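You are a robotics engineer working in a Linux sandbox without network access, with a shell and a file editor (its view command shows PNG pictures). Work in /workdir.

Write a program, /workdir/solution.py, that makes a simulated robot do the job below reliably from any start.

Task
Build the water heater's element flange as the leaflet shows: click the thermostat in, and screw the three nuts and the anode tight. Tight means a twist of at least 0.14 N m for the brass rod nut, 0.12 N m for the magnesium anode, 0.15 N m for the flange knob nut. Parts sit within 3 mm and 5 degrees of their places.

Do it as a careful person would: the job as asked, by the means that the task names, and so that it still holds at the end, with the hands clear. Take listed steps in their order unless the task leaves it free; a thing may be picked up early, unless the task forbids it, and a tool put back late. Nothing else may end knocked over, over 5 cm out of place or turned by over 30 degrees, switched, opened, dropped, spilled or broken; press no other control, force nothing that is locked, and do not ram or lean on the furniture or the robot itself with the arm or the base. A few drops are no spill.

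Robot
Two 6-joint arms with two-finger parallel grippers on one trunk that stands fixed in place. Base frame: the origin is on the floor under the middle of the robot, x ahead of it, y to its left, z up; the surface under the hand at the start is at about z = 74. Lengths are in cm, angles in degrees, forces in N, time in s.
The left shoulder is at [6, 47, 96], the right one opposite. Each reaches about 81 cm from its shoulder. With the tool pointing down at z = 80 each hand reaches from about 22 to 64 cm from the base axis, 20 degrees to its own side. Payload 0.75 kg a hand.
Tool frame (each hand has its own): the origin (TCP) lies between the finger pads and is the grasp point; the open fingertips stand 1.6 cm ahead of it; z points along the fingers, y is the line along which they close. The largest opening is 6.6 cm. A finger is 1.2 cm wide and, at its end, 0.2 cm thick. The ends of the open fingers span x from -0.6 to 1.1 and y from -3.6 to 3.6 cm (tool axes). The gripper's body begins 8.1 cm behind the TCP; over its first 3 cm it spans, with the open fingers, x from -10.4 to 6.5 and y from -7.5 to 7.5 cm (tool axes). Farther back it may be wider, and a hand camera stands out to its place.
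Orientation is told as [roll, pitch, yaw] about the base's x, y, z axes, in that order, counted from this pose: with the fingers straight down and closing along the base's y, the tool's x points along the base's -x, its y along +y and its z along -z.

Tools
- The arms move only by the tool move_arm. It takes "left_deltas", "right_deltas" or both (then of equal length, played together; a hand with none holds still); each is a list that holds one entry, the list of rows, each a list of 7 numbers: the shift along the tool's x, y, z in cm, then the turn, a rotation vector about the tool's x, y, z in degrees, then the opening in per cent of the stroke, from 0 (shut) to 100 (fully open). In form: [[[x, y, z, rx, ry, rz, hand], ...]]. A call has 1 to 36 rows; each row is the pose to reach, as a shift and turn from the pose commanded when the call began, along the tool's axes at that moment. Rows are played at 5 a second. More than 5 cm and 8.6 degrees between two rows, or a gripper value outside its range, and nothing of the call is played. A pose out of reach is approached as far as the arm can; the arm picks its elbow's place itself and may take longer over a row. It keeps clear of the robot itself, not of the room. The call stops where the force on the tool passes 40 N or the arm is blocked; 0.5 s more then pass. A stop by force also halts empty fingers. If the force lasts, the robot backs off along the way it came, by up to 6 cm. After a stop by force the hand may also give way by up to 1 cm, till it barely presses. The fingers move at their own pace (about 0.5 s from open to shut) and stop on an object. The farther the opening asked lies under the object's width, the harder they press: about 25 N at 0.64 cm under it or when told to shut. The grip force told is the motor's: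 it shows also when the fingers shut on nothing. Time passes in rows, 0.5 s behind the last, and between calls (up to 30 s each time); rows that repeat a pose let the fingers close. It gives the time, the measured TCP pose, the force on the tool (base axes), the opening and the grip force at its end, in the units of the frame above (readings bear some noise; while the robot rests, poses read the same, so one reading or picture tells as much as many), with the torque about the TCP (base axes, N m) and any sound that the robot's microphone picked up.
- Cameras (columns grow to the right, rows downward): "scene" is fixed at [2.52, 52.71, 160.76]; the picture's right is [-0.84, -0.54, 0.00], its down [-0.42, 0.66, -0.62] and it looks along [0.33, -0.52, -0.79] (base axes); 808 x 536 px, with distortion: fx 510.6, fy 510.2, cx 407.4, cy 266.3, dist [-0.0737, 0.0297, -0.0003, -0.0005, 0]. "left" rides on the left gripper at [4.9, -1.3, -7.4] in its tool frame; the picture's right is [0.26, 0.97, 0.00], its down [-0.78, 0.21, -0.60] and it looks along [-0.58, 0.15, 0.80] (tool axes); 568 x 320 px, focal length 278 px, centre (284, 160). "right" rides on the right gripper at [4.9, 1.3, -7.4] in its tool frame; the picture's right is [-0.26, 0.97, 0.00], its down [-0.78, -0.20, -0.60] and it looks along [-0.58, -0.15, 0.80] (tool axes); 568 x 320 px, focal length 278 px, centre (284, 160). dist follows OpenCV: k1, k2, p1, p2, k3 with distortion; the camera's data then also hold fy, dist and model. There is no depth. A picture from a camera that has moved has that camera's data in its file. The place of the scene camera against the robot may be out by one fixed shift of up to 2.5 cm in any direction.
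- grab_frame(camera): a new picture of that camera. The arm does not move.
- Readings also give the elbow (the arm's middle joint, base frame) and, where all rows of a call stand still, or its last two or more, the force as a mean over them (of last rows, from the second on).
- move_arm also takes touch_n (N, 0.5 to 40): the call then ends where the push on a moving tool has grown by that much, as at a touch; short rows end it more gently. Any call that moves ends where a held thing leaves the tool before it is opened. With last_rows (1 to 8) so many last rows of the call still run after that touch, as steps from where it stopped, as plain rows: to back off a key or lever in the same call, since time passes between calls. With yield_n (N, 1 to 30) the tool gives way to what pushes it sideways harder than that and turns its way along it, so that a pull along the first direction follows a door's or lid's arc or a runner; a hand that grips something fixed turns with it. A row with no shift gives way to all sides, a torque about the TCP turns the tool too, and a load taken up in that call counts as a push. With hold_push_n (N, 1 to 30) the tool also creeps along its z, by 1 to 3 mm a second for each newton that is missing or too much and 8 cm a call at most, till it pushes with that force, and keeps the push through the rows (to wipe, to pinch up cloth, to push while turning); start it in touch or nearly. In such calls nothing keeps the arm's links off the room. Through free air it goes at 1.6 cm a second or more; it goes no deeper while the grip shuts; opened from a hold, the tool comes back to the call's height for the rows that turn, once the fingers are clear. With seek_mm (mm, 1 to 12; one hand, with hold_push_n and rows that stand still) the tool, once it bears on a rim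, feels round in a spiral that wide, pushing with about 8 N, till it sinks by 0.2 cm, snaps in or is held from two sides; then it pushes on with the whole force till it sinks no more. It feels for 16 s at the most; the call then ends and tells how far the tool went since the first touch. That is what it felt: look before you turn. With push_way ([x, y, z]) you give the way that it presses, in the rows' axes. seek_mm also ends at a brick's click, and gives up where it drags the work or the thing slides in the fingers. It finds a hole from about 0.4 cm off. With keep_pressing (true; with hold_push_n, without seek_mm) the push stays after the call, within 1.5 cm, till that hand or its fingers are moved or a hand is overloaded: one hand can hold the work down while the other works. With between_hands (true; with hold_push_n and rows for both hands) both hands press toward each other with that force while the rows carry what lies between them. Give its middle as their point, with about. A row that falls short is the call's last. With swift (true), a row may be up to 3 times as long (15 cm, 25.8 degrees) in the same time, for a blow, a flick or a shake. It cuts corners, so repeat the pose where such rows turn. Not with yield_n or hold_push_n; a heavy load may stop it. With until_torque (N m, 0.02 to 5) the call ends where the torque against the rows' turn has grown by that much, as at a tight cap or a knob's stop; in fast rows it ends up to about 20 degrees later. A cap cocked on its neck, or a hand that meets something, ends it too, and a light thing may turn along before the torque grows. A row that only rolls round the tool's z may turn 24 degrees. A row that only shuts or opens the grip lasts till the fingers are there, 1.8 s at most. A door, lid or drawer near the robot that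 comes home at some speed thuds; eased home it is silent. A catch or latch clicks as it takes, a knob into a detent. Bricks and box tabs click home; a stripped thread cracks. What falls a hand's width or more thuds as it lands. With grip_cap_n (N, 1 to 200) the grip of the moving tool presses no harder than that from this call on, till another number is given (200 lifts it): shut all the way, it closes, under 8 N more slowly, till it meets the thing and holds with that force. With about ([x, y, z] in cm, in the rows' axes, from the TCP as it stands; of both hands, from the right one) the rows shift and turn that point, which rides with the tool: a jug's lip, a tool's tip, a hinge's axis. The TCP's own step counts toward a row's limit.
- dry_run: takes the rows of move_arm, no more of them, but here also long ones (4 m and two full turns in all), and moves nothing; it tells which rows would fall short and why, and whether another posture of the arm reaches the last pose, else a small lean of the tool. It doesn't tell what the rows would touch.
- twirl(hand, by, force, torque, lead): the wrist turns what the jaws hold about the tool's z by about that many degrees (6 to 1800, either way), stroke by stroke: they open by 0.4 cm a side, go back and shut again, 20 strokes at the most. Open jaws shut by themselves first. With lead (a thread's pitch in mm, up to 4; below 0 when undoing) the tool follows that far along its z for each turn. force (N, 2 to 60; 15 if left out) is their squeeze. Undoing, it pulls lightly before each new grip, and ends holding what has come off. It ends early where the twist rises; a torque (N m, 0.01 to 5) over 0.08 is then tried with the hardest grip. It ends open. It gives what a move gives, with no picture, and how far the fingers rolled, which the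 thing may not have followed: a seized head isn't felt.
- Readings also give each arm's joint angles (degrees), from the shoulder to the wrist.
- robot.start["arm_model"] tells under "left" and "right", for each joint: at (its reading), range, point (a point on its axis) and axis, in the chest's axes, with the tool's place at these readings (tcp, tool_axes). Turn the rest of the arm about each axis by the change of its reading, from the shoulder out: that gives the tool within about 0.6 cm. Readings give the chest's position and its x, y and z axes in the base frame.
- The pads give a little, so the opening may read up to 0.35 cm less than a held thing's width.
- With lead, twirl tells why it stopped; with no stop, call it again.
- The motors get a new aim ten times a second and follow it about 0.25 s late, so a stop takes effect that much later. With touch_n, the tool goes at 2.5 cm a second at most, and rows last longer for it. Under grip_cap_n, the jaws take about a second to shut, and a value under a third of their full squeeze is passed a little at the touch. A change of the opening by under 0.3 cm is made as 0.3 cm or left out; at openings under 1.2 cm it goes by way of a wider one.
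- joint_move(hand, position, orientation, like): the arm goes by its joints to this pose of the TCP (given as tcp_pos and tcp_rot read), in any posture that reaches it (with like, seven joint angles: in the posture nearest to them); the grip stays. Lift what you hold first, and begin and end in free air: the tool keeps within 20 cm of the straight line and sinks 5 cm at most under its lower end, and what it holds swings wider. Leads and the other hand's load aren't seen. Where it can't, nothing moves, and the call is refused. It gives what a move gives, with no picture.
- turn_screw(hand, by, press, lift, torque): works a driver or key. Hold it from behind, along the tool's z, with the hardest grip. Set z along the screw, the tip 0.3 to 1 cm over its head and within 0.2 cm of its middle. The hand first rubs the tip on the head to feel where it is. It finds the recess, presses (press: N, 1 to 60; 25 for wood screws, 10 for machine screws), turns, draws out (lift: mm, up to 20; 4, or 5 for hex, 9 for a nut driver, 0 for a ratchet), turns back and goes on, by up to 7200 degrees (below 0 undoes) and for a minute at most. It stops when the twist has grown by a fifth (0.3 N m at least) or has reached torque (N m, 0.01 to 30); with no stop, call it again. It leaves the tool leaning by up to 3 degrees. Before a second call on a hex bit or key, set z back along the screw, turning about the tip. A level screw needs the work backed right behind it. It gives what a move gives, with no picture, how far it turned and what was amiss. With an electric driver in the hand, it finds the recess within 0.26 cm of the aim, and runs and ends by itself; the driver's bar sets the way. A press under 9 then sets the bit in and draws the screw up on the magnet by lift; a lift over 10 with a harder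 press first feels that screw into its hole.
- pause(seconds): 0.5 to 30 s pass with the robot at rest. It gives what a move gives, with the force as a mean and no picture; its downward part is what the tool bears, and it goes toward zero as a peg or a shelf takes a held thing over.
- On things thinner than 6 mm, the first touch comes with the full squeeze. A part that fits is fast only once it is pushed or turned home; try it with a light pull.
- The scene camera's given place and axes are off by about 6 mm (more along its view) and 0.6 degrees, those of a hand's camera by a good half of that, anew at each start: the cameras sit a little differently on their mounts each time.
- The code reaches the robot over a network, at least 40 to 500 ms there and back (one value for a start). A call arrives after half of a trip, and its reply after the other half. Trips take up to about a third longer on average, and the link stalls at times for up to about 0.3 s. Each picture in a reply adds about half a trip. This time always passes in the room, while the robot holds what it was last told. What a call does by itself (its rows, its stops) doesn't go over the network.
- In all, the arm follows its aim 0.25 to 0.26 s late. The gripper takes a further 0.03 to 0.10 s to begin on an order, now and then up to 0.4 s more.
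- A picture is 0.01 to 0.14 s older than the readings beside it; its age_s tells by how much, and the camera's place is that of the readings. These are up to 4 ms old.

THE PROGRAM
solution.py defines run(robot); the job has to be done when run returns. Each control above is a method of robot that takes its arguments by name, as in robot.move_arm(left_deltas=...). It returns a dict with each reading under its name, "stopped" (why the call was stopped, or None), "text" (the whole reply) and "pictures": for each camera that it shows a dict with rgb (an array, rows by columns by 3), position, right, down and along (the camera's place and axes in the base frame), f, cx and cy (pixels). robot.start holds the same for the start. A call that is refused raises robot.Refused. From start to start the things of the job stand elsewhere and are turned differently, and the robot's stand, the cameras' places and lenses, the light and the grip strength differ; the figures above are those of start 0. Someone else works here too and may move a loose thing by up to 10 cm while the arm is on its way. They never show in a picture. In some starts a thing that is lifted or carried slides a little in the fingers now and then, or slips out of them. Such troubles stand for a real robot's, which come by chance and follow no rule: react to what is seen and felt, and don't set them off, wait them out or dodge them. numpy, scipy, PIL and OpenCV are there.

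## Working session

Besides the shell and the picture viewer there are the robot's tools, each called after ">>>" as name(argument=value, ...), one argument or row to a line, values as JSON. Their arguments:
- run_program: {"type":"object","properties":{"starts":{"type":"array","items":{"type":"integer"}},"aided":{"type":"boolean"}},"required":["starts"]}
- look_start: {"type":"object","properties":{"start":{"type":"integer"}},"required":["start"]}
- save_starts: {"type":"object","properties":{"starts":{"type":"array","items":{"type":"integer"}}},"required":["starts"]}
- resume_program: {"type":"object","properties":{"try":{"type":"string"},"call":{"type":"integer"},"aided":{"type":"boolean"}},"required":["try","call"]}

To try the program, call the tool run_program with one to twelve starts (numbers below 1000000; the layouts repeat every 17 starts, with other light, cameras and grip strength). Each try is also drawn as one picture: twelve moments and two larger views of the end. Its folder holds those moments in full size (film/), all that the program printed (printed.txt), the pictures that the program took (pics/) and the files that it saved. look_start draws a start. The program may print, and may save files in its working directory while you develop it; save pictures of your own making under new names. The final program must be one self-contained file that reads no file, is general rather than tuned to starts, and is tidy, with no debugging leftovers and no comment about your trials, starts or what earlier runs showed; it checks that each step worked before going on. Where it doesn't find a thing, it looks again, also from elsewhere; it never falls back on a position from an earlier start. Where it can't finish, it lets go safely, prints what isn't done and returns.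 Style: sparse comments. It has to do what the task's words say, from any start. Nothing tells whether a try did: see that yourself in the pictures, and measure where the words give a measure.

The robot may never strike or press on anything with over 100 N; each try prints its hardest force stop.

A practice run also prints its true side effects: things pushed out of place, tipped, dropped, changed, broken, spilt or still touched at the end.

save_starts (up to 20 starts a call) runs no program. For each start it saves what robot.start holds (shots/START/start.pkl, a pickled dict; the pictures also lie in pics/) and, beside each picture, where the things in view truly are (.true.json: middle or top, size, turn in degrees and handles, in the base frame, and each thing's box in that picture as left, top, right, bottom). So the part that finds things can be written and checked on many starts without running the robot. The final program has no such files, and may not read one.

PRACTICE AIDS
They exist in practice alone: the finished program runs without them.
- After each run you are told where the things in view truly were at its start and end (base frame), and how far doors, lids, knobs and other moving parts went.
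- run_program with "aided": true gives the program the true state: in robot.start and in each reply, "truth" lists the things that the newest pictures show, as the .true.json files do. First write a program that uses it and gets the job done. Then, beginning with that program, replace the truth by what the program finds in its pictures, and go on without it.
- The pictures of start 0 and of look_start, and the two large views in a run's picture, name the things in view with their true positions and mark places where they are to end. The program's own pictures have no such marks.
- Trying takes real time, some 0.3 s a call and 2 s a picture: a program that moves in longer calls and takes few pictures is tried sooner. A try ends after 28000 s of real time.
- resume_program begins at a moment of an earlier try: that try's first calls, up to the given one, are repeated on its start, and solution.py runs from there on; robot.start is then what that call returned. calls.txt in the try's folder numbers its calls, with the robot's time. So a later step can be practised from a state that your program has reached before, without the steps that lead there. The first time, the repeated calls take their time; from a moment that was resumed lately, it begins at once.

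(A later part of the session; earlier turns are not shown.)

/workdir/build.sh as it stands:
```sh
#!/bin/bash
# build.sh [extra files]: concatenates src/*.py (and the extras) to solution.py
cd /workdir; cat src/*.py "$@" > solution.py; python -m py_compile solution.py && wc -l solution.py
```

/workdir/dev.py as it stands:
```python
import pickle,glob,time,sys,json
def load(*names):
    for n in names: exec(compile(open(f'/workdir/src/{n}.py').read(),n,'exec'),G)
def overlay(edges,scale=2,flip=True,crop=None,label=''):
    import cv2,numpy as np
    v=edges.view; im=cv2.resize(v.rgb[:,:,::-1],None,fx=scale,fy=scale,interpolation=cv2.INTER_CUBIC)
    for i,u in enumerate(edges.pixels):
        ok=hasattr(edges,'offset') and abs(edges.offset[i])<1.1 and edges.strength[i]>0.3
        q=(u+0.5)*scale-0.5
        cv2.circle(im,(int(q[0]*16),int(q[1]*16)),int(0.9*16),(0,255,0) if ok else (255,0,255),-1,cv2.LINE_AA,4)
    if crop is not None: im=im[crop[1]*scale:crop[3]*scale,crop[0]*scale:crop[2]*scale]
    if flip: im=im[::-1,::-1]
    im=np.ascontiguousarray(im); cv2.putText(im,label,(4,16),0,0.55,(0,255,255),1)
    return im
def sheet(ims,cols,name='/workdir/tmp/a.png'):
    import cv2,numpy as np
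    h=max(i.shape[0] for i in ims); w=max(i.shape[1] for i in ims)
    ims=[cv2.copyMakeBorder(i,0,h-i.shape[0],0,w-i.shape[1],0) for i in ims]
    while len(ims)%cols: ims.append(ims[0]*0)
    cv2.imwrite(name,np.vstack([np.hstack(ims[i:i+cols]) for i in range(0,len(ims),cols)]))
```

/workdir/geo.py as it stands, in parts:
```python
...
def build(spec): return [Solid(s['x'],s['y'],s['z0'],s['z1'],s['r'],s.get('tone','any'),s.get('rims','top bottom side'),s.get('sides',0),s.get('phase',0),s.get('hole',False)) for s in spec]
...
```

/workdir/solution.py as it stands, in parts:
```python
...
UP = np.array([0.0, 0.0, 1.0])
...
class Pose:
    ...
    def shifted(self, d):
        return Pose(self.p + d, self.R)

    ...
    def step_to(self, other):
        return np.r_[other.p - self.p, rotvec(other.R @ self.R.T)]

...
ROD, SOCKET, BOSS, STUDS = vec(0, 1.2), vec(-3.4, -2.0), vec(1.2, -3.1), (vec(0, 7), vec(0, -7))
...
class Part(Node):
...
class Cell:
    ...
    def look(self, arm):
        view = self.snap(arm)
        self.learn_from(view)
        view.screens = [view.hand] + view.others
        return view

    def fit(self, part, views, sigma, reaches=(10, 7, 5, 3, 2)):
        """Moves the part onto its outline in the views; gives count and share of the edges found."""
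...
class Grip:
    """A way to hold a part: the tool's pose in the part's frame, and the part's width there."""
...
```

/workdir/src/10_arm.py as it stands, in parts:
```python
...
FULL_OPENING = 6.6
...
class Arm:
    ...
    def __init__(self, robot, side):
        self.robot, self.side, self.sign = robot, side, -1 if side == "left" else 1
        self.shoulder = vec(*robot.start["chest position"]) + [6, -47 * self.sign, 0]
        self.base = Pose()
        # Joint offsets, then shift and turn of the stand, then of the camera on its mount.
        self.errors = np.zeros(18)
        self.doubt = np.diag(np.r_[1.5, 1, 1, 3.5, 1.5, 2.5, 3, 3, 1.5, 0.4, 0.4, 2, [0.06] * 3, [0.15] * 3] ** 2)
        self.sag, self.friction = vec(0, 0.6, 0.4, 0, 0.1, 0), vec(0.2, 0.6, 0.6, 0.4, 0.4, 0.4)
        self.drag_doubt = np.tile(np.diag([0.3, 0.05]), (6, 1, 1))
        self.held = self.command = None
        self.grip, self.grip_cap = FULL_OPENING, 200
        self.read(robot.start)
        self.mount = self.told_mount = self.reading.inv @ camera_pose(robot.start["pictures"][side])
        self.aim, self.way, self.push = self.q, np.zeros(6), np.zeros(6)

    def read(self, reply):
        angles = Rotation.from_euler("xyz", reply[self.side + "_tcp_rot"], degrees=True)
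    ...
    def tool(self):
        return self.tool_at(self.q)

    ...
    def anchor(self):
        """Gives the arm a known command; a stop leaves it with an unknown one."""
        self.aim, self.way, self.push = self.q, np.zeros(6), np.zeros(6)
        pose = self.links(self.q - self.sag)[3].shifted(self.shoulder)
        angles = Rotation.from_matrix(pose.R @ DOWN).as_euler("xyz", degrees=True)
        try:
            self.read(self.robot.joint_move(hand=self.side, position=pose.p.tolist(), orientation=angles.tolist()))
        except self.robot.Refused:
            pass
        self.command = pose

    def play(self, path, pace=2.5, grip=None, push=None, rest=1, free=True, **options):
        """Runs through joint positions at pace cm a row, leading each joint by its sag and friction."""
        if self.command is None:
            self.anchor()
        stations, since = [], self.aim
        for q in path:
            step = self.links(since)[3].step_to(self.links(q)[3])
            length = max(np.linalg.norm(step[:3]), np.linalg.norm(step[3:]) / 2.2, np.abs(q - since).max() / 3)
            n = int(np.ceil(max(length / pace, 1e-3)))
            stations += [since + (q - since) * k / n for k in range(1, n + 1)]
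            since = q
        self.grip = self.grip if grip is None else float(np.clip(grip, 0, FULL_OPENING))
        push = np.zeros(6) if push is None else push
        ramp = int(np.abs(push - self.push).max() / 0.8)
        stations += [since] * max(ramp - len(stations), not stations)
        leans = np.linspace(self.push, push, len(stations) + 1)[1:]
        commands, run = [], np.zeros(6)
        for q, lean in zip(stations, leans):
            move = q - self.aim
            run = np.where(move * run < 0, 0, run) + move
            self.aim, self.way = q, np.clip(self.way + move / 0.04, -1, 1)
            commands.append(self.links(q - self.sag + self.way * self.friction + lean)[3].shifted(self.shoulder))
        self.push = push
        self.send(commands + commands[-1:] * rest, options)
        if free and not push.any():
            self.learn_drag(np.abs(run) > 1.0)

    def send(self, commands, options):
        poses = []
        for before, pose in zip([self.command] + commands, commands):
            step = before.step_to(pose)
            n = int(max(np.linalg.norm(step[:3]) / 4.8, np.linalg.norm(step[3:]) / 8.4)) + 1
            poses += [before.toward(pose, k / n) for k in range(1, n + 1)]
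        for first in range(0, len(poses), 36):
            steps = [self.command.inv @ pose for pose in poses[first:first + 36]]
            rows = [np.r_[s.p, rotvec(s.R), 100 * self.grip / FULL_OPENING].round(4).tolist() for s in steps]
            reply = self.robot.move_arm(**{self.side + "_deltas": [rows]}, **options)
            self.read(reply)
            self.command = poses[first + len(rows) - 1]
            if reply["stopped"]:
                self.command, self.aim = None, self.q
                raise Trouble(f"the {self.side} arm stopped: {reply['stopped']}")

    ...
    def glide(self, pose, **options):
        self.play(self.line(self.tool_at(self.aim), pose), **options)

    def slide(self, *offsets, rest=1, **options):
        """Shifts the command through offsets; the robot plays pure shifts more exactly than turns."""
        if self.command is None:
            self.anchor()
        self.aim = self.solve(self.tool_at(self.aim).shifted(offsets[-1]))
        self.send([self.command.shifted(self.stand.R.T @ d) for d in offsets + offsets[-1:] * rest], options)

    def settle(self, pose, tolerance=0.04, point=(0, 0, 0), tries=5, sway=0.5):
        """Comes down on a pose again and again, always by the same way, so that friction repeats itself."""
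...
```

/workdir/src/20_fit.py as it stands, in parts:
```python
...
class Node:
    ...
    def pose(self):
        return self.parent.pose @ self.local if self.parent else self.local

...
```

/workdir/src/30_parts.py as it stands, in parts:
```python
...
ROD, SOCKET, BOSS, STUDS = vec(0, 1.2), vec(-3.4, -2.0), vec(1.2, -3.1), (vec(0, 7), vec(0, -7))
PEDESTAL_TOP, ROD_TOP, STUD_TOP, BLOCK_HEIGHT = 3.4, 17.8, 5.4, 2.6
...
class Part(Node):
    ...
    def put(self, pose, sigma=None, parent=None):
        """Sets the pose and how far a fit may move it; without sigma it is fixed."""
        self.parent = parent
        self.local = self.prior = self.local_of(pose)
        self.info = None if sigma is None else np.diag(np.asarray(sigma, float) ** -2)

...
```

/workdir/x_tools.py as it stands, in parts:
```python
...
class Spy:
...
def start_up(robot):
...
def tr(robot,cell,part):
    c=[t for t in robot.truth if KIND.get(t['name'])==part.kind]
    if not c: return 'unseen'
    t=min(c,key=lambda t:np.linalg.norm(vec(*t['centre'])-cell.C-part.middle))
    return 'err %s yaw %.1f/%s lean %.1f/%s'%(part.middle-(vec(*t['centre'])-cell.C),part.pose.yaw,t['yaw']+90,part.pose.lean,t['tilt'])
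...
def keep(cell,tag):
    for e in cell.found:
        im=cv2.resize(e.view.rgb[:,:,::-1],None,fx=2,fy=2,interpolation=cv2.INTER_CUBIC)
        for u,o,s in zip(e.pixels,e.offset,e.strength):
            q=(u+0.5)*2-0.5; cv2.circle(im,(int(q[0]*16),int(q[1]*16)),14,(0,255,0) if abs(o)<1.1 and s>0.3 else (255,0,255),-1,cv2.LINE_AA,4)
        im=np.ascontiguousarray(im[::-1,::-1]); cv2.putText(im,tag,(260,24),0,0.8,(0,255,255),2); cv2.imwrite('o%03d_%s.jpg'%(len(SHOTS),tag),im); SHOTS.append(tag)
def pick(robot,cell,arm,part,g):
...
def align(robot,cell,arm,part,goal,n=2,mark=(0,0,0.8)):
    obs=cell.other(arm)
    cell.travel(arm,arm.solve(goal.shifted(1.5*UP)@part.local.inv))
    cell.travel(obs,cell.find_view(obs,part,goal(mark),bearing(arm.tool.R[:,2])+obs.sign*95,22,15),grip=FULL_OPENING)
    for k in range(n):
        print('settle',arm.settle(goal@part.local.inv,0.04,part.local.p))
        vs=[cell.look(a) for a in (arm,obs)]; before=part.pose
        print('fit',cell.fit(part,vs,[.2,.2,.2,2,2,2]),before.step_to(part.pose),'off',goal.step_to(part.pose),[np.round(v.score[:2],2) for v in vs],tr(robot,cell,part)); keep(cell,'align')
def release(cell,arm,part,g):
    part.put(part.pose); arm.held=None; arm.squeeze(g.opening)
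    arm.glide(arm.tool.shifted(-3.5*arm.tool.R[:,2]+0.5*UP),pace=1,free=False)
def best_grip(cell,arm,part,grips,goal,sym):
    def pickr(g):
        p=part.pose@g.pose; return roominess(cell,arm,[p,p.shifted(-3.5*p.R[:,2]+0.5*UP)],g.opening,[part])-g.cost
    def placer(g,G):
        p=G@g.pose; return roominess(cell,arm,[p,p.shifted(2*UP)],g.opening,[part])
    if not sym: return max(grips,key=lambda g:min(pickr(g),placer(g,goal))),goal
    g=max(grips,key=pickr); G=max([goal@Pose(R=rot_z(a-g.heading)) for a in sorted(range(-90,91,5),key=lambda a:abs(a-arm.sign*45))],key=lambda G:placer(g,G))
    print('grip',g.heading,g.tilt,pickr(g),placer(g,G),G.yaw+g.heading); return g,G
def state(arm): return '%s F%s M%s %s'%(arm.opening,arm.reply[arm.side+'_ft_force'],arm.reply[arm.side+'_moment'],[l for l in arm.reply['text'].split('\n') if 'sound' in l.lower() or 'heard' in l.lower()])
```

```bash
cd /workdir; cat x_tools.py x_ins.py devl.py lay.py; cat runs/015_start0/printed.txt | head -120
```

```text
import pickle,time
np.set_printoptions(precision=2,suppress=True,linewidth=220)
KIND={'ceramic element block':'block','sheathed flange':'flange','flange gasket':'gasket','stem thermostat':'thermostat','brass rod nut':'nut','flange knob nut':'knob','magnesium anode':'anode','element carrier':'carrier'}
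class Spy:
    # records truth and pictures
    def __init__(s,robot): s.r=robot; s.start=robot.start; s.Refused=robot.Refused; s.truth=robot.start.get('truth',[]); s.n=0; s.last=None
    def __getattr__(s,k):
        f=getattr(s.r,k)
        def g(**kw):
            r=f(**kw); s.n+=1; s.last=r
            if k=='grab_frame': s.pic=r['pictures'][kw['camera']]; s.truth=r.get('truth',[])
            return r
        return g
def all_truth(robot):
    T=[]
    for t in robot.start['truth']+robot.grab_frame(camera='scene')['truth']:
        if not any(t['name']==u['name'] and np.linalg.norm(np.array(t['centre'])-u['centre'])<1 for u in T): T.append(t)
    return T
def truth_parts(cell,T):
    b=[t for t in T if 'board' in t['name']][0]; C=vec(b['centre'][0]+3,b['centre'][1],74.9); cell.C=C; cell.set_origin(Pose(C))
    for t in T:
        k=KIND.get(t['name'])
        if k and k!='carrier':
            p=Part(k,Pose()); p.put(Pose(vec(*t['centre'])-C-[0,0,p.height/2],rot_z(t['yaw']+90))); cell.parts.append(p)
def pack(view,robot,**k):
    pic=dict(robot.pic); pic['rgb']=cv2.imencode('.png',pic['rgb'])[1]
    return dict(side=view.arm.side,q=view.q,opening=view.opening,pic=pic,cam=(view.node.pose.p,view.node.pose.R),truth=robot.truth,other=(view.others[0].pose.p,view.others[0].pose.R),eye=(view.arm.eye.p,view.arm.eye.R),**k)
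def start_up(robot):
    cell=Cell(robot); truth_parts(cell,all_truth(robot))
    for arm in cell.arms: arm.glide(arm.tool.shifted(UP*max(0.1,30-arm.tool.p[2])))
    for arm in cell.arms: cell.travel(arm,REST)
    for arm in cell.arms:
        s=arm.sign
        for pt,h,tl,d in [(vec(0,0,3),s*45,5,36),(vec(0,0,5),s*5,20,30),(vec(0,0,6),s*90,15,30),(vec(0,0,8),s*45,45,22),(vec(0,0,3),s*30,20,20),(vec(-6,0,0),s*140,0,32)]:
            q=arm.solve(cell.view_pose(arm,pt,h,tl,d))
            if arm.slack(q)<0 or cell.gaps(arm,[q]).min()<2: continue
            cell.travel(arm,q); cell.learn_from(cell.snap(arm),40 if arm.doubt[6,6]>0.5 else 10)
        cell.travel(arm,REST)
    return cell
def tr(robot,cell,part):
    c=[t for t in robot.truth if KIND.get(t['name'])==part.kind]
    if not c: return 'unseen'
    t=min(c,key=lambda t:np.linalg.norm(vec(*t['centre'])-cell.C-part.middle))
    return 'err %s yaw %.1f/%s lean %.1f/%s'%(part.middle-(vec(*t['centre'])-cell.C),part.pose.yaw,t['yaw']+90,part.pose.lean,t['tilt'])
SHOTS=[]
def keep(cell,tag):
    for e in cell.found:
        im=cv2.resize(e.view.rgb[:,:,::-1],None,fx=2,fy=2,interpolation=cv2.INTER_CUBIC)
        for u,o,s in zip(e.pixels,e.offset,e.strength):
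            q=(u+0.5)*2-0.5; cv2.circle(im,(int(q[0]*16),int(q[1]*16)),14,(0,255,0) if abs(o)<1.1 and s>0.3 else (255,0,255),-1,cv2.LINE_AA,4)
        im=np.ascontiguousarray(im[::-1,::-1]); cv2.putText(im,tag,(260,24),0,0.8,(0,255,255),2); cv2.imwrite('o%03d_%s.jpg'%(len(SHOTS),tag),im); SHOTS.append(tag)
def pick(robot,cell,arm,part,g):
    pose=part.pose@g.pose
    cell.travel(arm,arm.solve(pose.shifted(-3.5*pose.R[:,2]+0.5*UP)),grip=FULL_OPENING)
    v=cell.look(arm); print('pre',cell.fit(part,[v],[.3,.3,.1,1,1,3]),tr(robot,cell,part)); keep(cell,'pre')
    pose=part.pose@g.pose
    arm.glide(pose.shifted(0.8*UP),pace=1.2,grip=g.opening); arm.glide(pose.shifted(0.15*UP),pace=0.4)
    print('arrive',pose.step_to(arm.tool),'settle',arm.settle(pose,0.1,tries=2,sway=0.3))
    arm.squeeze(0); print('shut',arm.opening,arm.reply[arm.side+'_grasp_force'],pose.step_to(arm.tool))
    arm.held=part; part.put(part.pose,None,arm); arm.glide(arm.tool.shifted(4*UP),pace=1)
    v=cell.look(arm); l=part.local; print('held',cell.fit(part,[v],[.2,.2,.2,3,3,3]),(arm.tool@l).step_to(part.pose),tr(robot,cell,part),arm.opening); keep(cell,'held')
def align(robot,cell,arm,part,goal,n=2,mark=(0,0,0.8)):
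    obs=cell.other(arm)
    cell.travel(arm,arm.solve(goal.shifted(1.5*UP)@part.local.inv))
    cell.travel(obs,cell.find_view(obs,part,goal(mark),bearing(arm.tool.R[:,2])+obs.sign*95,22,15),grip=FULL_OPENING)
    for k in range(n):
        print('settle',arm.settle(goal@part.local.inv,0.04,part.local.p))
        vs=[cell.look(a) for a in (arm,obs)]; before=part.pose
        print('fit',cell.fit(part,vs,[.2,.2,.2,2,2,2]),before.step_to(part.pose),'off',goal.step_to(part.pose),[np.round(v.score[:2],2) for v in vs],tr(robot,cell,part)); keep(cell,'align')
def release(cell,arm,part,g):
    part.put(part.pose); arm.held=None; arm.squeeze(g.opening)
    arm.glide(arm.tool.shifted(-3.5*arm.tool.R[:,2]+0.5*UP),pace=1,free=False)
def best_grip(cell,arm,part,grips,goal,sym):
    def pickr(g):
        p=part.pose@g.pose; return roominess(cell,arm,[p,p.shifted(-3.5*p.R[:,2]+0.5*UP)],g.opening,[part])-g.cost
    def placer(g,G):
        p=G@g.pose; return roominess(cell,arm,[p,p.shifted(2*UP)],g.opening,[part])
    if not sym: return max(grips,key=lambda g:min(pickr(g),placer(g,goal))),goal
    g=max(grips,key=pickr); G=max([goal@Pose(R=rot_z(a-g.heading)) for a in sorted(range(-90,91,5),key=lambda a:abs(a-arm.sign*45))],key=lambda G:placer(g,G))
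    print('grip',g.heading,g.tilt,pickr(g),placer(g,G),G.yaw+g.heading); return g,G
def state(arm): return '%s F%s M%s %s'%(arm.opening,arm.reply[arm.side+'_ft_force'],arm.reply[arm.side+'_moment'],[l for l in arm.reply['text'].split('\n') if 'sound' in l.lower() or 'heard' in l.lower()])
def run(robot):
    robot=Spy(robot); cell=start_up(robot); arm=cell.arms[0]
    th=[p for p in cell.parts if p.kind=='thermostat'][0]; cell.parts.append(Part('tray',th.pose))
    goal=Pose([*SOCKET,1.0])
    g,_=best_grip(cell,arm,th,[Grip(h,t,0.95,w) for h,w in((0,2.6),(-90,2.0)) for t in (35,30,40,25,45,20,50)],goal,False); print(g.heading,g.tilt)
    pick(robot,cell,arm,th,g)
    align(robot,cell,arm,th,goal.shifted(0.8*UP))
    print('settle',arm.settle(goal.shifted(0.8*UP)@th.local.inv,0.03,th.local.p))
    for k in range(4):
        arm.slide(-0.4*UP); print('down',goal.step_to(th.pose),state(arm))
    for F in (3,6,9,12,16,20,25):
        arm.play([arm.aim],push=arm.lean_for(-F*UP,th.pose.p)); print('push',F,goal.step_to(th.pose),arm.q-arm.aim,state(arm))
        if 'click' in arm.reply['text']: print(arm.reply['text']); break
    arm.play([arm.solve(arm.tool)],free=False); vs=[cell.look(a) for a in cell.arms]; print(cell.fit(th,vs,[.2,.2,.2,2,2,2]),goal.step_to(th.pose),tr(robot,cell,th)); keep(cell,'in')
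    release(cell,arm,th,g); th.seated=True
    blocks=sorted([p for p in cell.parts if p.kind=='block'],key=lambda p:-p.pose.p[1])
    for n,b in enumerate(blocks[:2]):
        goal=Pose([*ROD,PEDESTAL_TOP+n*BLOCK_HEIGHT])
        g,goal=best_grip(cell,arm,b,[Grip(h,42,0.45,4.6,0.4) for h in range(-180,180,10)],goal,True)
        pick(robot,cell,arm,b,g); top=goal.shifted((ROD_TOP+0.4-goal.p[2])*UP)
        align(robot,cell,arm,b,top)
        for off in ((0.3,0.2,0.12,0) if n else (0,)):
            print('settle',off,arm.settle(top.shifted([0,off,0])@b.local.inv,0.04,b.local.p))
            for k in range(3):
                arm.slide(-0.6*UP); print('down',top.step_to(b.pose),state(arm))
            if b.pose.p[2]<ROD_TOP-0.8: break
            arm.glide(top.shifted(UP)@b.local.inv,free=False)
        else: return
        arm.glide(goal.shifted(1.5*UP)@b.local.inv,pace=1); print('low',goal.step_to(b.pose),state(arm))
        for k in range(3):
            arm.slide(-0.8*UP); print('down',goal.step_to(b.pose),state(arm))
        release(cell,arm,b,g); b.put(goal); b.seated=True; cell.look(arm); print(tr(robot,cell,b))
import dev,glob,os; from dev import *; dev.G=globals(); load(*[os.path.basename(f)[:-3] for f in sorted(glob.glob('/workdir/src/*.py'))]); exec(open('/workdir/x_tools.py').read())
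def unpack(e,sigma=None):
    pic=dict(e['pic']); pic['rgb']=cv2.imdecode(pic['rgb'],1); v=View(pic,Node(Pose(*e['cam']),sigma))
    v.others=[Node(Pose(*e['other']),screens=hand_screens(e.get('other_opening',6.6)))]; v.e=e; v.opening=e['opening']
    if 'eye' in e: v.hand=Node(Pose(*e['eye']).inv,parent=v.node,screens=hand_screens(e['opening']))
    return v
import json,glob,numpy as np,pickle
def layout(st):
    T=[]
    for f in sorted(glob.glob(f'/workdir/shots/{st}/pics/*.true.json')):
        for t in json.load(open(f))['things']:
            if not any(t['name']==u['name'] and t['centre']==u['centre'] for u in T): T.append(t)
    return T
KIND={'ceramic element block':'block','sheathed flange':'flange','flange gasket':'gasket','stem thermostat':'thermostat','brass rod nut':'nut','flange knob nut':'knob','magnesium anode':'anode','element carrier':'carrier'}
if __name__=='__main__':
  for st in range(17):
    T=layout(st); b=[t for t in T if 'board' in t['name']][0]; C=np.array(b['centre'])+[3,0,0]; s=f'{st} C{C[:2]}'
    for k in ('block','nut','knob','gasket','flange'):
        s+=' '+k[0].upper()+''.join('(%.0f,%.0f%s)'%(*(np.array(t['centre'])-C)[:2],',%d'%t['yaw'] if k=='flange' else ' T%d'%t['tilt'] if t['tilt']>1 else ' low' if t['foot_top_z'][0]<74.8 else '') for t in T if KIND.get(t['name'])==k)
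    print(s,[ (t['name'],(np.array(t['centre'])-C).round(0).tolist(),t['size'],t['yaw']) for t in T if t['name'] not in KIND and 'board' not in t['name']])
0 30
pre (np.float32(139.58818), np.float32(0.87242615)) err [-0.    0.12 -0.02] yaw -0.1/0.0 lean 0.3/0
arrive [ 0.27 -0.03  0.39  0.15 -0.49  0.13] settle [ 0.08 -0.07  0.16]
shut 2.5 25.3 [ 0.04 -0.06  0.15 -0.15 -0.81  0.02]
held (np.float32(140.99075), np.float32(0.8867343)) [-0.11 -0.09  0.03 -0.05  0.79 -0.25] err [-0.01  0.1   0.03] yaw -0.4/0.0 lean 1.1/0 2.5
settle [0.02 0.08 0.01]
fit (np.float32(161.11493), np.float32(0.8708915)) [-0.02 -0.09 -0.02 -0.2   0.35  0.09] off [0.05 0.01 0.01 0.29 0.09 0.55] [array([233.69,   0.93]), array([146.67,   0.77])] err [ 0.16  0.08 -0.04] yaw 0.5/1.0 lean 0.3/1
settle [-0.1   0.09 -0.08]
fit (np.float32(166.47542), np.float32(0.8808223)) [-0.03  0.01  0.03 -0.04 -0.    0.13] off [-0.12  0.08 -0.03  0.54  0.25  0.62] [array([239.54,   0.94]), array([145.42,   0.77])] err [ 0.11  0.03 -0.08] yaw 0.6/1.0 lean 0.6/1
settle [ 0.1  -0.18  0.2 ]
down [ 0.08 -0.18  0.74  0.23 -0.1   0.19] 2.5 F[-0.8, 0.3, 1.1] M[0.11, 0.04, 0.11] []
down [ 0.13 -0.16  0.49  0.31 -0.2   0.16] 2.5 F[-1.9, 2.6, 3.6] M[0.1, 0.11, 0.12] []
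down [ 0.2  -0.15  0.46  0.46 -0.51 -0.12] 2.5 F[-5.9, 8.3, 9.2] M[0.09, 0.22, -0.06] []
down [ 0.23 -0.19  0.48  0.69 -0.72 -0.35] 2.5 F[-9.1, 14.6, 16.5] M[0.05, 0.28, -0.16] []
push 3 [ 0.25 -0.18  0.44  0.38 -1.01 -0.24] [ 0.22 -0.8  -0.7  -0.58  1.42 -0.56] 2.5 F[-7.2, 6.3, 24.1] M[0.3, 0.26, 0.1] []
push 6 [ 0.34 -0.19  0.25  0.03 -0.94 -0.53] [ 0.03 -0.79 -0.34 -0.62  0.58 -0.57] 2.5 F[-6.1, 6.9, 31.4] M[0.23, 0.14, 0.11] []
push 9 [ 0.33 -0.2   0.24 -0.05 -0.94 -0.58] [ 0.02 -0.84 -0.2  -0.65  0.42 -0.52] 2.5 F[-3.8, 4.6, 34.2] M[0.17, 0.01, 0.04] []
push 12 [ 0.31 -0.23  0.1  -0.37 -0.74 -0.48] [-0.05 -0.78 -0.1  -0.46  0.04 -0.37] 2.5 F[-3.2, 3.9, 36.4] M[0.27, -0.06, 0.0] []
Traceback (most recent call last):
  File "solution.py", line 1020, in run
    arm.play([arm.aim],push=arm.lean_for(-F*UP,th.pose.p)); print('push',F,goal.step_to(th.pose),arm.q-arm.aim,state(arm))
    ~~~~~~~~^^^^^^^^^^^^^^^^^^^^^^^^^^^^^^^^^^^^^^^^^^^^^^
  File "solution.py", line 221, in play
    self.send(commands + commands[-1:] * rest, options)
    ~~~~~~~~~^^^^^^^^^^^^^^^^^^^^^^^^^^^^^^^^^^^^^^^^^^
  File "solution.py", line 239, in send
    raise Trouble(f"the {self.side} arm stopped: {reply['stopped']}")
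<run_path>.Trouble: the left arm stopped: stopped in row 2 (left hand): the force on the tool passed its limit at 48 N (the readings are from after the stop); the commanded pose is now the measured one
```

```bash
cd /workdir; ls runs/015_start0 runs; sed -n 1,200p runs/015_start0/calls.txt | cut -c1-200 | tail -70
```

```text
runs:
002_start1
003_start6
004_start6
005_start0
006_start0
007_start0
007_start1
007_start4
008_start6
009_start6
010_start6
011_start0
012_start1
013_start1
014_start6
015_start0

runs/015_start0:
calls.txt
film
film.png
o000_pre.jpg
o001_held.jpg
o002_align.jpg
o003_align.jpg
o004_align.jpg
o005_align.jpg
pics
printed.txt
solution.py
1 0.2 s grab_frame
2 1.2 s joint_move
3 2.7 s move_arm
4 3.5 s joint_move
5 4.7 s move_arm
6 8.0 s move_arm
7 10.9 s move_arm
8 14.2 s move_arm
9 14.4 s grab_frame
10 17.6 s move_arm
11 17.8 s grab_frame
12 22.9 s move_arm
13 23.1 s grab_frame
14 30.4 s move_arm
15 30.6 s grab_frame
16 35.3 s move_arm
17 35.5 s grab_frame
18 42.2 s move_arm
19 42.3 s grab_frame
20 48.6 s move_arm
21 52.4 s move_arm
22 52.5 s grab_frame
23 55.5 s move_arm
24 55.7 s grab_frame
25 59.9 s move_arm
26 60.1 s grab_frame
27 64.5 s move_arm
28 64.7 s grab_frame
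29 70.5 s move_arm
30 76.2 s move_arm
31 76.4 s grab_frame
32 79.0 s move_arm
33 81.0 s move_arm
34 83.0 s move_arm
35 85.2 s move_arm
36 86.5 s move_arm
37 90.1 s move_arm
38 90.3 s grab_frame
39 96.5 s move_arm
40 100.7 s move_arm
41 102.2 s move_arm
42 104.3 s move_arm
43 106.4 s move_arm
44 108.5 s move_arm
45 110.6 s move_arm
46 112.7 s move_arm
47 112.9 s grab_frame
48 113.2 s grab_frame
49 115.5 s move_arm
50 117.6 s move_arm
51 119.7 s move_arm
52 121.8 s move_arm
53 123.9 s move_arm
54 124.1 s grab_frame
55 124.4 s grab_frame
56 126.3 s move_arm
57 128.4 s move_arm
58 130.5 s move_arm
59 132.6 s move_arm
60 134.7 s move_arm
61 136.8 s move_arm
62 137.8 s move_arm
63 138.9 s move_arm
64 140.0 s move_arm
65 141.1 s move_arm
66 142.2 s move_arm
67 143.3 s move_arm
68 144.4 s move_arm
69 145.5 s move_arm
70 146.7 s move_arm
```

```bash
cd /workdir; python - <<'E'
import re
s=open('src/10_arm.py').read()
s=s.replace("""        self.held = self.command = None
""","""        self.held, self.adrift = None, True
""")
s=s.replace("""        self.aim, self.way, self.push = self.q, np.zeros(6), np.zeros(6)

    def read""","""        self.aim, self.way, self.push, self.command = self.q, np.zeros(6), np.zeros(6), self.reading

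    def read""")
s=s.replace("""        self.command = pose

    def play""","""        self.command, self.adrift = pose, False

    def play""")
s=s.replace("""        if self.command is None:
            self.anchor()
        stations""","""        if self.adrift and free:
            self.anchor()
        stations""")
s=s.replace("""            if reply["stopped"]:
                self.command, self.aim = None, self.q
""","""            if reply["stopped"]:
                self.command, self.aim, self.adrift = self.reading, self.q, True
""")
s=s.replace("""        if self.command is None:
            self.anchor()
        self.aim = self.solve""","""        self.aim = self.solve""")
s+='''
    def press(self, force, rows=5, **options):
        """Lets the robot push straight down with a force."""
        way = -(self.stand.R @ self.command.R)[2]
        still = [0, 0, 0, 0, 0, 0, 100 * self.grip / FULL_OPENING]
        self.read(self.robot.move_arm(**{self.side + "_deltas": [[still] * rows]}, hold_push_n=force, push_way=way.tolist(), **options))
        self.command, self.aim, self.adrift = self.reading, self.q, True
'''
open('src/10_arm.py','w').write(s)
s=open('x_tools.py').read()
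s=s.replace("""            r=f(**kw); s.n+=1; s.last=r
""","""            r=f(**kw); s.n+=1; s.last=r
            s.log.append((s.n,k,kw,{a:b for a,b in r.items() if a not in ('pictures',)}))
""").replace("s.n=0; s.last=None","s.n=0; s.last=None; s.log=[]")
s+='''
import io,base64,traceback
def checkpoint(robot,name,*objs):
    class P(pickle.Pickler):
        def persistent_id(s,o):
            if o is robot: return 'robot'
            if isinstance(o,type) and o.__module__==__name__: return o.__name__
            if isinstance(o,dict) and 'pictures' in o and 'text' in o: return 'reply'
    for o in objs:
        if hasattr(o,'found'): o.found=[]
    with open('ck_%s.pkl'%name,'wb') as f: P(f).dump((robot.n,objs))
    print('CHECKPOINT',name,'call',robot.n)
def restore(robot):
    class U(pickle.Unpickler):
        def persistent_load(s,k): return robot if k=='robot' else robot.start if k=='reply' else globals()[k]
    robot.n,objs=U(io.BytesIO(base64.b64decode(STATE))).load()
    for p in objs[0].parts:
        f=Part(p.kind,Pose()); p.solids,p.screens,p.bulk,p.height,p.radius=f.solids,f.screens,f.bulk,f.height,f.radius
    return objs
def run(robot):
    robot=Spy(robot)
    try: main(robot)
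    except Exception: print(traceback.format_exc()[-1200:])
    pickle.dump(robot.log,open('log.pkl','wb'))
def said(arm): return ' | '.join(l for l in arm.reply['text'].split('\\n') if l.strip() and not l.startswith(('left_','right_','chest','t:')))[:400]
def kind(cell,k): return [p for p in cell.parts if p.kind==k]
'''
open('x_tools.py','w').write(s)
open('build.sh','w').write('''#!/bin/bash
# [CK=runs/.../ck_x.pkl] build.sh [extra files]: concatenates src/*.py (and the extras) to solution.py
cd /workdir; cat src/*.py "$@" > solution.py
if [ $# -gt 0 ]; then if [ -n "$CK" ]; then echo "STATE='$(base64 -w0 $CK)'" >> solution.py; else echo "STATE=None" >> solution.py; fi; fi
python -m py_compile solution.py && wc -l solution.py
''')
E
cat > x_ins.py <<'E'
def main(robot):
    cell=start_up(robot); arm=cell.arms[0]
    th=kind(cell,'thermostat')[0]; cell.parts.append(Part('tray',th.pose))
    goal=Pose([*SOCKET,1.0])
    g,_=best_grip(cell,arm,th,[Grip(h,t,0.95,w) for h,w in((0,2.6),(-90,2.0)) for t in (35,30,40,25,45,20,50)],goal,False); print(g.heading,g.tilt)
    pick(robot,cell,arm,th,g)
    align(robot,cell,arm,th,goal.shifted(0.8*UP),1)
    checkpoint(robot,'th',cell,g)
    arm.press(20,seek_mm=3); print(goal.step_to(th.pose),state(arm),said(arm))
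    print(arm.reply['text'])
    vs=[cell.look(a) for a in cell.arms]; print(cell.fit(th,vs,[.2,.2,.2,2,2,2]),goal.step_to(th.pose),tr(robot,cell,th)); keep(cell,'in')
    if 'click' not in arm.reply['text']:
        arm.press(30,10); print(goal.step_to(th.pose),state(arm),said(arm))
        vs=[cell.look(a) for a in cell.arms]; print(cell.fit(th,vs,[.2,.2,.2,2,2,2]),goal.step_to(th.pose),tr(robot,cell,th)); keep(cell,'in')
    release(cell,arm,th,g); th.seated=True
    checkpoint(robot,'th_in',cell)
E
./build.sh x_tools.py x_ins.py
```

```text
1057 solution.py
```

>>> run_program(
  starts=[0],
  aided=true,
)

```text
start 0: the program ran to its end; ended at 136 s after 56 calls; force stops 1, the hardest at 41 N; side effects: none; picture: runs/016_start0/film.png
truly, at the start (base frame, cm): ceramic element block middle [56.4, 29.4, 76.2], turned 129.0 degrees; ceramic element block middle [23.7, 3.9, 76.2], turned -37.0 degrees; ceramic element block middle [28.7, 36.1, 76.2], turned -136.0 degrees; ceramic element block middle [53.0, 20.3, 76.2], turned 147.0 degrees; ceramic element block middle [46.0, 40.2, 76.2], turned 49.0 degrees; sheathed flange middle [45.5, -19.0, 82.7], turned -90.0 degrees; flange gasket middle [32.8, -39.6, 75.5], turned -108.0 degrees; stem thermostat middle [34.5, 36.5, 81.1], turned -90.0 degrees; brass rod nut middle [45.9, 28.6, 75.6], turned 14.0 degrees; flange knob nut middle [24.8, -14.8, 76.1], turned 125.0 degrees; flange knob nut middle [32.5, -25.7, 76.1], turned -97.0 degrees; magnesium anode middle [50.5, -33.5, 84.2], turned -90.0 degrees; element carrier middle [43.5, 2.5, 83.8], turned -90.0 degrees; heater flange work board middle [40.5, 2.5, 76.7], turned -90.0 degrees
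truly, at the end (base frame, cm): ceramic element block middle [56.4, 29.4, 76.2], turned 129.0 degrees; ceramic element block middle [28.7, 36.1, 76.2], turned -136.0 degrees; ceramic element block middle [53.0, 20.3, 76.2], turned 147.0 degrees; ceramic element block middle [46.0, 40.2, 76.2], turned 49.0 degrees; sheathed flange middle [45.5, -19.0, 82.7], turned -90.0 degrees; flange gasket middle [32.8, -39.6, 75.5], turned -108.0 degrees; stem thermostat middle [40.1, 0.6, 82.2], turned -91.0 degrees; brass rod nut middle [45.9, 28.6, 75.6], turned 14.0 degrees; flange knob nut middle [24.8, -14.8, 76.1], turned 125.0 degrees; magnesium anode middle [50.5, -33.5, 84.2], turned -90.0 degrees; heater flange work board middle [40.5, 2.5, 76.7], turned -90.0 degrees; element carrier middle [43.5, 2.5, 83.8], turned -90.0 degrees; element flange leaflet middle [74.3, 0.0, 87.3], turned -101.0 degrees
 [ 0.19 -0.08  0.15]
shut 2.5 24.4 [ 0.22 -0.02  0.14 -0.13 -0.84 -0.02]
held (np.float32(145.50562), np.float32(0.8872294)) [-0.06 -0.06  0.04 -0.26  0.72 -0.16] err [0.04 0.09 0.05] yaw -0.4/0.0 lean 0.7/1 2.5
settle [-0.02  0.16 -0.15]
fit (np.float32(163.70583), np.float32(0.8570986)) [-0.01 -0.08 -0.02 -0.2   0.26  0.01] off [-0.01  0.11 -0.15  0.76  0.64  0.45] [array([232.89,   0.93]), array([154.02,   0.83])] err [ 0.16  0.02 -0.1 ] yaw 0.5/1.0 lean 1.0/1
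CHECKPOINT th call 48
[ 0.03  0.05 -0.15 -0.71 -1.2  -0.79] 2.5 F[-0.5, 0.5, 2.0] M[-0.02, 0.03, -0.03] ['heard: snap'] left joints allow a turn about the tool's z of: [260.0, -80.0] | the left tool went since the first touch: [-0.07, 0.13, -0.16] | heard: snap | stopped in row 5 (left hand): it sank and bears again, or is held from two sides; the commanded pose is now the measured one
t: 129.9
left_tcp_pos: [40.13, -0.8, 79.44]
left_tcp_rot: [1.0, -36.3, -3.8]
left_ft_force: [-0.5, 0.5, 2.0]
left_mean force: [-0.67, 0.22, 8.91]
left_moment: [-0.02, 0.03, -0.03]
left_opening: 2.5
left_grasp_force: 25.2
left_joint angles: [64.8, 49.4, 0.0, 71.6, -43.7, 49.6, 87.7]
left_elbow: [17.41, 22.9, 111.02]
right_tcp_pos: [33.62, -13.91, 82.29]
right_tcp_rot: [2.6, -21.7, 67.9]
right_ft_force: [0.3, -0.1, -0.4]
right_mean force: [-0.28, -0.37, 1.1]
right_moment: [0.06, -0.09, -0.04]
right_opening: 6.59
right_grasp_force: 0.1
right_joint angles: [45.2, 19.3, 0.0, 116.4, 23.8, 27.1, -42.9]
right_elbow: [16.99, -36.0, 122.29]
left joints allow a turn about the tool's z of: [260.0, -80.0]
the left tool went since the first touch: [-0.07, 0.13, -0.16]
chest position: [0.0, 0.01, 96.01]
chest axes: [[1.0, 0.0, 0.0], [0.0, 1.0, 0.0], [0.0, 0.0, 1.0]]
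heard: snap
stopped in row 5 (left hand): it sank and bears again, or is held from two sides; the commanded pose is now the measured one
(np.float32(131.16652), np.float32(0.9369037)) [ 0.02  0.03 -0.1  -0.24  0.18 -0.91] err [ 0.14 -0.05 -0.15] yaw -0.9/-1.0 lean 0.3/0
[ 0.1   0.01 -0.17  0.03 -0.96 -0.66] 2.5 F[-1.7, 0.2, 4.4] M[-0.2, -0.11, -0.14] [] left joints allow a turn about the tool's z of: [260.0, -80.0] | stops so far: 1, the hardest at 41 N | stopped in row 6 (left hand): the force on the tool passed its limit at 41 N (the readings are from after the stop); the commanded pose is now the measured one
(np.float32(130.02419), np.float32(0.9287442)) [ 0.08  0.03 -0.12 -0.06 -0.09 -1.18] err [ 0.07  0.04 -0.17] yaw -1.2/-1.0 lean 0.1/0
CHECKPOINT th_in call 56
```

```bash
cd /workdir; cat > x_blk.py <<'E'
def main(robot):
    cell,=restore(robot); arm=cell.arms[0]
    blocks=sorted(kind(cell,'block'),key=lambda p:-p.pose.p[1])
    for n,b in enumerate(blocks):
        goal=Pose([*ROD,PEDESTAL_TOP+n*BLOCK_HEIGHT])
        g,goal=best_grip(cell,arm,b,[Grip(h,42,0.45,4.6,0.4) for h in range(-180,180,10)],goal,True)
        pick(robot,cell,arm,b,g); top=goal.shifted((ROD_TOP+0.7-goal.p[2])*UP)
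        align(robot,cell,arm,b,top,1)
        off=[(0,0),(0.25,0),(0,0.3),(-0.3,-0.1),(0,0)][n]
        print('settle',off,arm.settle(top.shifted([*off,0])@b.local.inv,0.1,b.local.p,tries=2))
        t=arm.reply['t']; arm.press(6,seek_mm=4); print('seek %.1f s'%(arm.reply['t']-t),top.step_to(b.pose),state(arm),said(arm))
        vs=[cell.look(a) for a in cell.arms]; l=b.local; print(cell.fit(b,vs,[.2,.2,.2,2,2,2]),(arm.tool@l).step_to(b.pose),goal.step_to(b.pose),tr(robot,cell,b)); keep(cell,'on')
        if b.pose.p[2]>ROD_TOP-0.15: return
        if b.pose.p[2]>goal.p[2]+1.5:
            arm.glide(goal.shifted(1.0*UP)@b.local.inv,pace=1,free=False); print('low',goal.step_to(b.pose),state(arm))
        t=arm.reply['t']; arm.press(4,8); print('press %.1f s'%(arm.reply['t']-t),goal.step_to(b.pose),state(arm),said(arm))
        release(cell,arm,b,g); b.put(goal); b.seated=True; cell.look(arm); print(tr(robot,cell,b))
        checkpoint(robot,'b%d'%n,cell)
E
sed -i "s/def said(arm): return ' | '.join(l for l in arm.reply\['text'\].split('\\\\n') if l.strip() and not l.startswith(('left_','right_','chest','t:')))/def said(arm): return ' | '.join(l for l in arm.reply['text'].split('\\\\n') if l.strip() and 'joints allow' not in l and not l.startswith(('left_','right_','chest','t:')))/" x_tools.py; grep "def said" x_tools.py
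CK=runs/016_start0/ck_th_in.pkl ./build.sh x_tools.py x_blk.py
```

```text
def said(arm): return ' | '.join(l for l in arm.reply['text'].split('\n') if l.strip() and 'joints allow' not in l and not l.startswith(('left_','right_','chest','t:')))[:400]
1059 solution.py
```

>>> resume_program(
  try="016_start0",
  call=56,
  aided=true,
)

```text
start 0: the program ran to its end; ended at 399 s after 119 calls; force stops 1, the hardest at 41 N; side effects: flange block3 is still touched; picture: runs/017_start0/film.png
truly, at the start (base frame, cm): ceramic element block middle [56.4, 29.4, 76.2], turned 129.0 degrees; ceramic element block middle [23.7, 3.9, 76.2], turned -37.0 degrees; ceramic element block middle [28.7, 36.1, 76.2], turned -136.0 degrees; ceramic element block middle [53.0, 20.3, 76.2], turned 147.0 degrees; ceramic element block middle [46.0, 40.2, 76.2], turned 49.0 degrees; sheathed flange middle [45.5, -19.0, 82.7], turned -90.0 degrees; flange gasket middle [32.8, -39.6, 75.5], turned -108.0 degrees; stem thermostat middle [34.5, 36.5, 81.1], turned -90.0 degrees; brass rod nut middle [45.9, 28.6, 75.6], turned 14.0 degrees; flange knob nut middle [24.8, -14.8, 76.1], turned 125.0 degrees; flange knob nut middle [32.5, -25.7, 76.1], turned -97.0 degrees; magnesium anode middle [50.5, -33.5, 84.2], turned -90.0 degrees; element carrier middle [43.5, 2.5, 83.8], turned -90.0 degrees; heater flange work board middle [40.5, 2.5, 76.7], turned -90.0 degrees
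truly, at the end (base frame, cm): ceramic element block middle [43.5, 3.7, 85.0], turned 5.0 degrees; ceramic element block middle [23.7, 3.9, 76.2], turned -37.0 degrees; ceramic element block middle [43.5, 3.7, 82.4], turned -90.0 degrees; ceramic element block middle [43.0, 3.7, 94.0], turned 139.0 degrees; ceramic element block middle [43.5, 3.8, 79.8], turned 15.0 degrees; sheathed flange middle [45.5, -19.0, 82.7], turned -90.0 degrees; flange gasket middle [32.8, -39.6, 75.5], turned -108.0 degrees; stem thermostat middle [40.0, 0.6, 82.2], turned -91.0 degrees; brass rod nut middle [45.9, 28.6, 75.6], turned 14.0 degrees; flange knob nut middle [24.8, -14.8, 76.1], turned 125.0 degrees; flange knob nut middle [32.5, -25.7, 76.1], turned -97.0 degrees; magnesium anode middle [50.5, -33.5, 84.2], turned -90.0 degrees; element carrier middle [43.5, 2.6, 83.8], turned -90.0 degrees; heater flange work board middle [40.5, 2.5, 76.7], turned -90.0 degrees; element flange leaflet middle [74.3, 0.0, 87.3], turned -101.0 degrees
6.6, 7.4, 10.7] M[0.02, 0.13, 0.03] [] stops so far: 1, the hardest at 41 N
err [ 0.  -0.  -0.2] yaw 0.0/0.0 lean 0.0/0
CHECKPOINT b1 call 120
grip -180 42 1.0 1.0 -85.0
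pre (np.float32(69.18757), np.float32(0.60163105)) err [ 0.09  0.19 -0.17] yaw -141.0/219.0 lean 0.3/0
arrive [ 0.08 -0.06  0.28 -0.15 -0.33  0.11] settle [-0.14  0.1  -0.15]
shut 4.54 25.2 [-0.07 -0.   -0.14 -0.35 -0.39  0.25]
held (np.float32(93.41179), np.float32(0.67689705)) [ 0.12  0.02  0.05  1.32 -2.06 -0.  ] err [ 0.12  0.23 -0.13] yaw -140.8/219.0 lean 1.6/1 4.54
settle [ 0.03  0.15 -0.2 ]
fit (np.float32(124.83474), np.float32(0.6784497)) [-0.02 -0.    0.   -0.01  0.12  0.  ] off [-0.   -0.05 -0.16  0.17  0.16  0.04] [array([22.71,  0.57]), array([168.4 ,   0.81])] err [ 0.   -0.15 -0.06] yaw 95.0/95.0 lean 0.2/3
settle (0, 0.3) [-0.11  0.04 -0.45]
seek 12.7 s [-0.02  0.07 -7.32 -0.24 -0.61  0.77] 4.54 F[2.5, -3.8, 3.2] M[-0.04, 0.09, -0.13] [] stops so far: 1, the hardest at 41 N
(np.float32(112.89278), np.float32(0.6719808)) [ 0.01  0.04  0.02 -0.08  0.49 -0.  ] [-0.02 -0.06  2.65 -0.42 -0.17  0.8 ] err [ 0.07 -0.15 -0.05] yaw 95.8/96.0 lean 0.5/2
low [ 0.03  0.08  1.03 -0.06 -0.19  0.09] 4.54 F[-3.3, 2.0, 0.1] M[0.06, 0.1, -0.08] []
press 2.3 s [ 0.06  0.07  0.44 -0.14 -0.14 -0.01] 4.54 F[-3.8, 4.9, 4.1] M[0.06, 0.08, -0.1] [] stops so far: 1, the hardest at 41 N
err [ 0.  -0.  -0.2] yaw 95.0/95.0 lean 0.0/0
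CHECKPOINT b2 call 150
grip 40 42 1.0 1.0 -90.0
pre (np.float32(81.76863), np.float32(0.68140525)) err [ 0.04 -0.09 -0.08] yaw -123.0/237.0 lean 0.4/0
arrive [ 0.04  0.04  0.18  0.14 -0.03 -0.08] settle [ 0.18 -0.17  0.24]
shut 4.38 25.3 [ 0.18 -0.2   0.19 -0.09 -0.5   0.13]
held (np.float32(92.56036), np.float32(0.6383473)) [ 0.02  0.01 -0.02 -2.77  0.61  0.04] err [-0.02 -0.2  -0.06] yaw -123.5/236.0 lean 2.5/1 4.38
settle [ 0.05  0.15 -0.28]
fit (np.float32(116.125946), np.float32(0.60168886)) [-0.    0.02 -0.02 -0.33 -0.42 -0.  ] off [ 0.03 -0.03 -0.23 -0.35 -0.51 -0.2 ] [array([16.35,  0.61]), array([146.52,   0.78])] err [ 0.02 -0.23 -0.03] yaw -130.2/230.0 lean 0.6/3
settle (-0.3, -0.1) [ 0.   -0.08 -0.1 ]
seek 18.1 s [-0.45 -0.06 -0.77 -1.33 -1.23 -1.21] 4.38 F[-3.4, 0.5, 4.3] M[-0.14, -0.1, 0.08] [] the left tool went since the first touch: [-0.23, 0.2, 0.01] | stops so far: 1, the hardest at 41 N
(np.float32(120.11082), np.float32(0.6191279)) [0.01 0.06 0.02 1.06 0.21 0.02] [-0.46 -0.17  6.59 -0.36 -1.02 -1.3 ] err [ 0.02 -0.16 -0.01] yaw -131.3/229.0 lean 1.1/3
```

```bash
cd /workdir; cat runs/017_start0/printed.txt | cut -c1-260 | head -30; ls runs/017_start0; cat mont.py
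```

```text
grip -180 42 1.0 -0.1740613708415839 -74.99999999999999
pre (np.float32(57.743496), np.float32(0.49778876)) err [ 0.15 -0.03 -0.14] yaw 139.0/139.0 lean 0.6/0
arrive [ 0.21  0.05  0.28  0.28 -0.45  0.35] settle [0.1  0.14 0.07]
shut 4.51 24.9 [ 0.1   0.02  0.08  0.13 -0.42  0.12]
held (np.float32(100.63544), np.float32(0.71882457)) [-0.02 -0.04  0.08 -1.42 -1.05  0.02] err [ 0.19 -0.01  0.01] yaw 138.8/139.0 lean 1.0/1 4.51
settle [-0.07 -0.04 -0.21]
fit (np.float32(132.05379), np.float32(0.70241374)) [-0.01  0.03  0.02  0.36  0.19  0.  ] off [-0.07 -0.16 -0.18  0.8   0.27  0.18] [array([27.12,  0.8 ]), array([232.7 ,   0.83])] err [ 0.04 -0.18 -0.08] yaw 105.2/105.0 lean 0.8/2
settle (0, 0) [-0.01  0.06 -0.13]
seek 12.7 s [-0.03  0.1  -8.05  0.29 -0.29  1.04] 4.51 F[1.3, -2.7, 1.3] M[0.0, 0.13, -0.12] [] stops so far: 1, the hardest at 41 N
(np.float32(116.959435), np.float32(0.6839733)) [-0.01  0.05  0.02 -0.31  0.12 -0.  ] [-0.03 -0.03  7.12 -0.07 -0.18  0.95] err [ 0.07 -0.13  0.02] yaw 105.9/106.0 lean 0.2/2
low [ 0.08  0.08  1.33 -0.22 -0.11  0.1 ] 4.51 F[-8.6, 9.7, 4.6] M[0.12, 0.11, -0.08] []
press 2.3 s [ 0.07  0.07  1.25 -0.24 -0.04  0.14] 4.51 F[-9.1, 10.5, 4.8] M[0.06, 0.12, 0.01] [] stops so far: 1, the hardest at 41 N
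err [ 0.  -0.1 -0.2] yaw 105.0/105.0 lean 0.0/0
CHECKPOINT b0 call 89
grip -80 42 0.7333111610656933 1.0 -80.0
pre (np.float32(82.86842), np.float32(0.720595)) err [-0.12  0.04 -0.09] yaw -46.0/-46.0 lean 0.3/0
arrive [ 0.1   0.09  0.12  0.28 -0.11 -0.28] settle [ 0.02 -0.09  0.07]
shut 4.42 24.8 [ 0.04 -0.1   0.06  0.26 -0.34 -0.17]
held (np.float32(97.445145), np.float32(0.6767024)) [ 0.05  0.12 -0.01 -1.87  1.94  0.  ] err [-0.15 -0.07 -0.08] yaw -46.2/-46.0 lean 2.6/0 4.42
settle [ 0.01 -0.1   0.14]
fit (np.float32(137.67014), np.float32(0.71331674)) [ 0.    0.14 -0.02  1.8   0.44 -0.  ] off [ 0.   -0.11  0.17  2.04  0.59 -0.03] [array([20.68,  0.67]), array([191.09,   0.82])] err [ 0.12 -0.06 -0.03] yaw -0.0/0.0 lean 2.1/3
settle (0.25, 0) [-0.01 -0.06  0.01]
seek 11.3 s [-0.    0.19 -6.9  -0.23 -0.59  0.92] 4.42 F[2.0, -2.8, 2.9] M[0.02, 0.08, -0.11] [] the left tool went since the first touch: [-0.32, 0.31, -6.13] | stops so far: 1, the hardest at 41 N
(np.float32(128.71394), np.float32(0.7313292)) [-0.    0.04  0.03  1.27  0.04  0.01] [-0.01  0.07  5.71  0.94 -0.57  0.93] err [ 0.08 -0.06  0.01] yaw 0.9/1.0 lean 1.1/1
low [ 0.06  0.13  1.2  -0.28 -0.19  0.03] 4.42 F[-0.9, 0.9, 2.6] M[0.08, 0.09, -0.12] []
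press 2.3 s [ 0.07  0.09  0.08 -0.73  0.16  0.45] 4.42 F[-6.6, 7.4, 10.7] M[0.02, 0.13, 0.03] [] stops so far: 1, the hardest at 41 N
err [ 0.  -0.  -0.2] yaw 0.0/0.0 lean 0.0/0
CHECKPOINT b1 call 120
grip -180 42 1.0 1.0 -85.0
pre (np.float32(69.18757), np.float32(0.60163105)) err [ 0.09  0.19 -0.17] yaw -141.0/219.0 lean 0.3/0
calls.txt
ck_b0.pkl
ck_b1.pkl
ck_b2.pkl
film
film.png
log.pkl
o000_pre.jpg
o001_held.jpg
o002_align.jpg
o003_align.jpg
o004_on.jpg
o005_on.jpg
o006_pre.jpg
o007_held.jpg
o008_align.jpg
o009_align.jpg
o010_on.jpg
o011_on.jpg
o012_pre.jpg
o013_held.jpg
o014_align.jpg
o015_align.jpg
o016_on.jpg
o017_on.jpg
o018_pre.jpg
o019_held.jpg
o020_align.jpg
o021_align.jpg
o022_on.jpg
o023_on.jpg
pics
printed.txt
solution.py
import sys,cv2,numpy as np
# mont.py out cols scale flip files...
out,cols,sc,flip=sys.argv[1],int(sys.argv[2]),float(sys.argv[3]),int(sys.argv[4])
ims=[]
for f in sys.argv[5:]:
    im=cv2.imread(f)
    if flip: im=im[::-1,::-1]
    im=cv2.resize(im,None,fx=sc,fy=sc,interpolation=cv2.INTER_CUBIC if sc>1 else cv2.INTER_AREA)
    cv2.putText(im,f.split('/')[-1][:-4],(4,14),0,0.5,(0,255,0),1); ims.append(im)
h=max(i.shape[0] for i in ims); w=max(i.shape[1] for i in ims)
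ims=[cv2.copyMakeBorder(i,0,h-i.shape[0],0,w-i.shape[1],0) for i in ims]
while len(ims)%cols: ims.append(ims[0]*0)
cv2.imwrite(out,np.vstack([np.hstack(ims[i:i+cols]) for i in range(0,len(ims),cols)]))
```

```bash
cd /workdir; head -3 runs/017_start0/calls.txt; tail -2 runs/017_start0/calls.txt; R=runs/017_start0; python mont.py tmp/a.png 2 0.65 0 $R/o018_pre.jpg $R/o019_held.jpg $R/o020_align.jpg $R/o021_align.jpg $R/o022_on.jpg $R/o023_on.jpg
```

```text
1 0.2 s grab_frame
2 1.2 s joint_move
3 2.7 s move_arm
174 398.2 s grab_frame
175 398.5 s grab_frame
```

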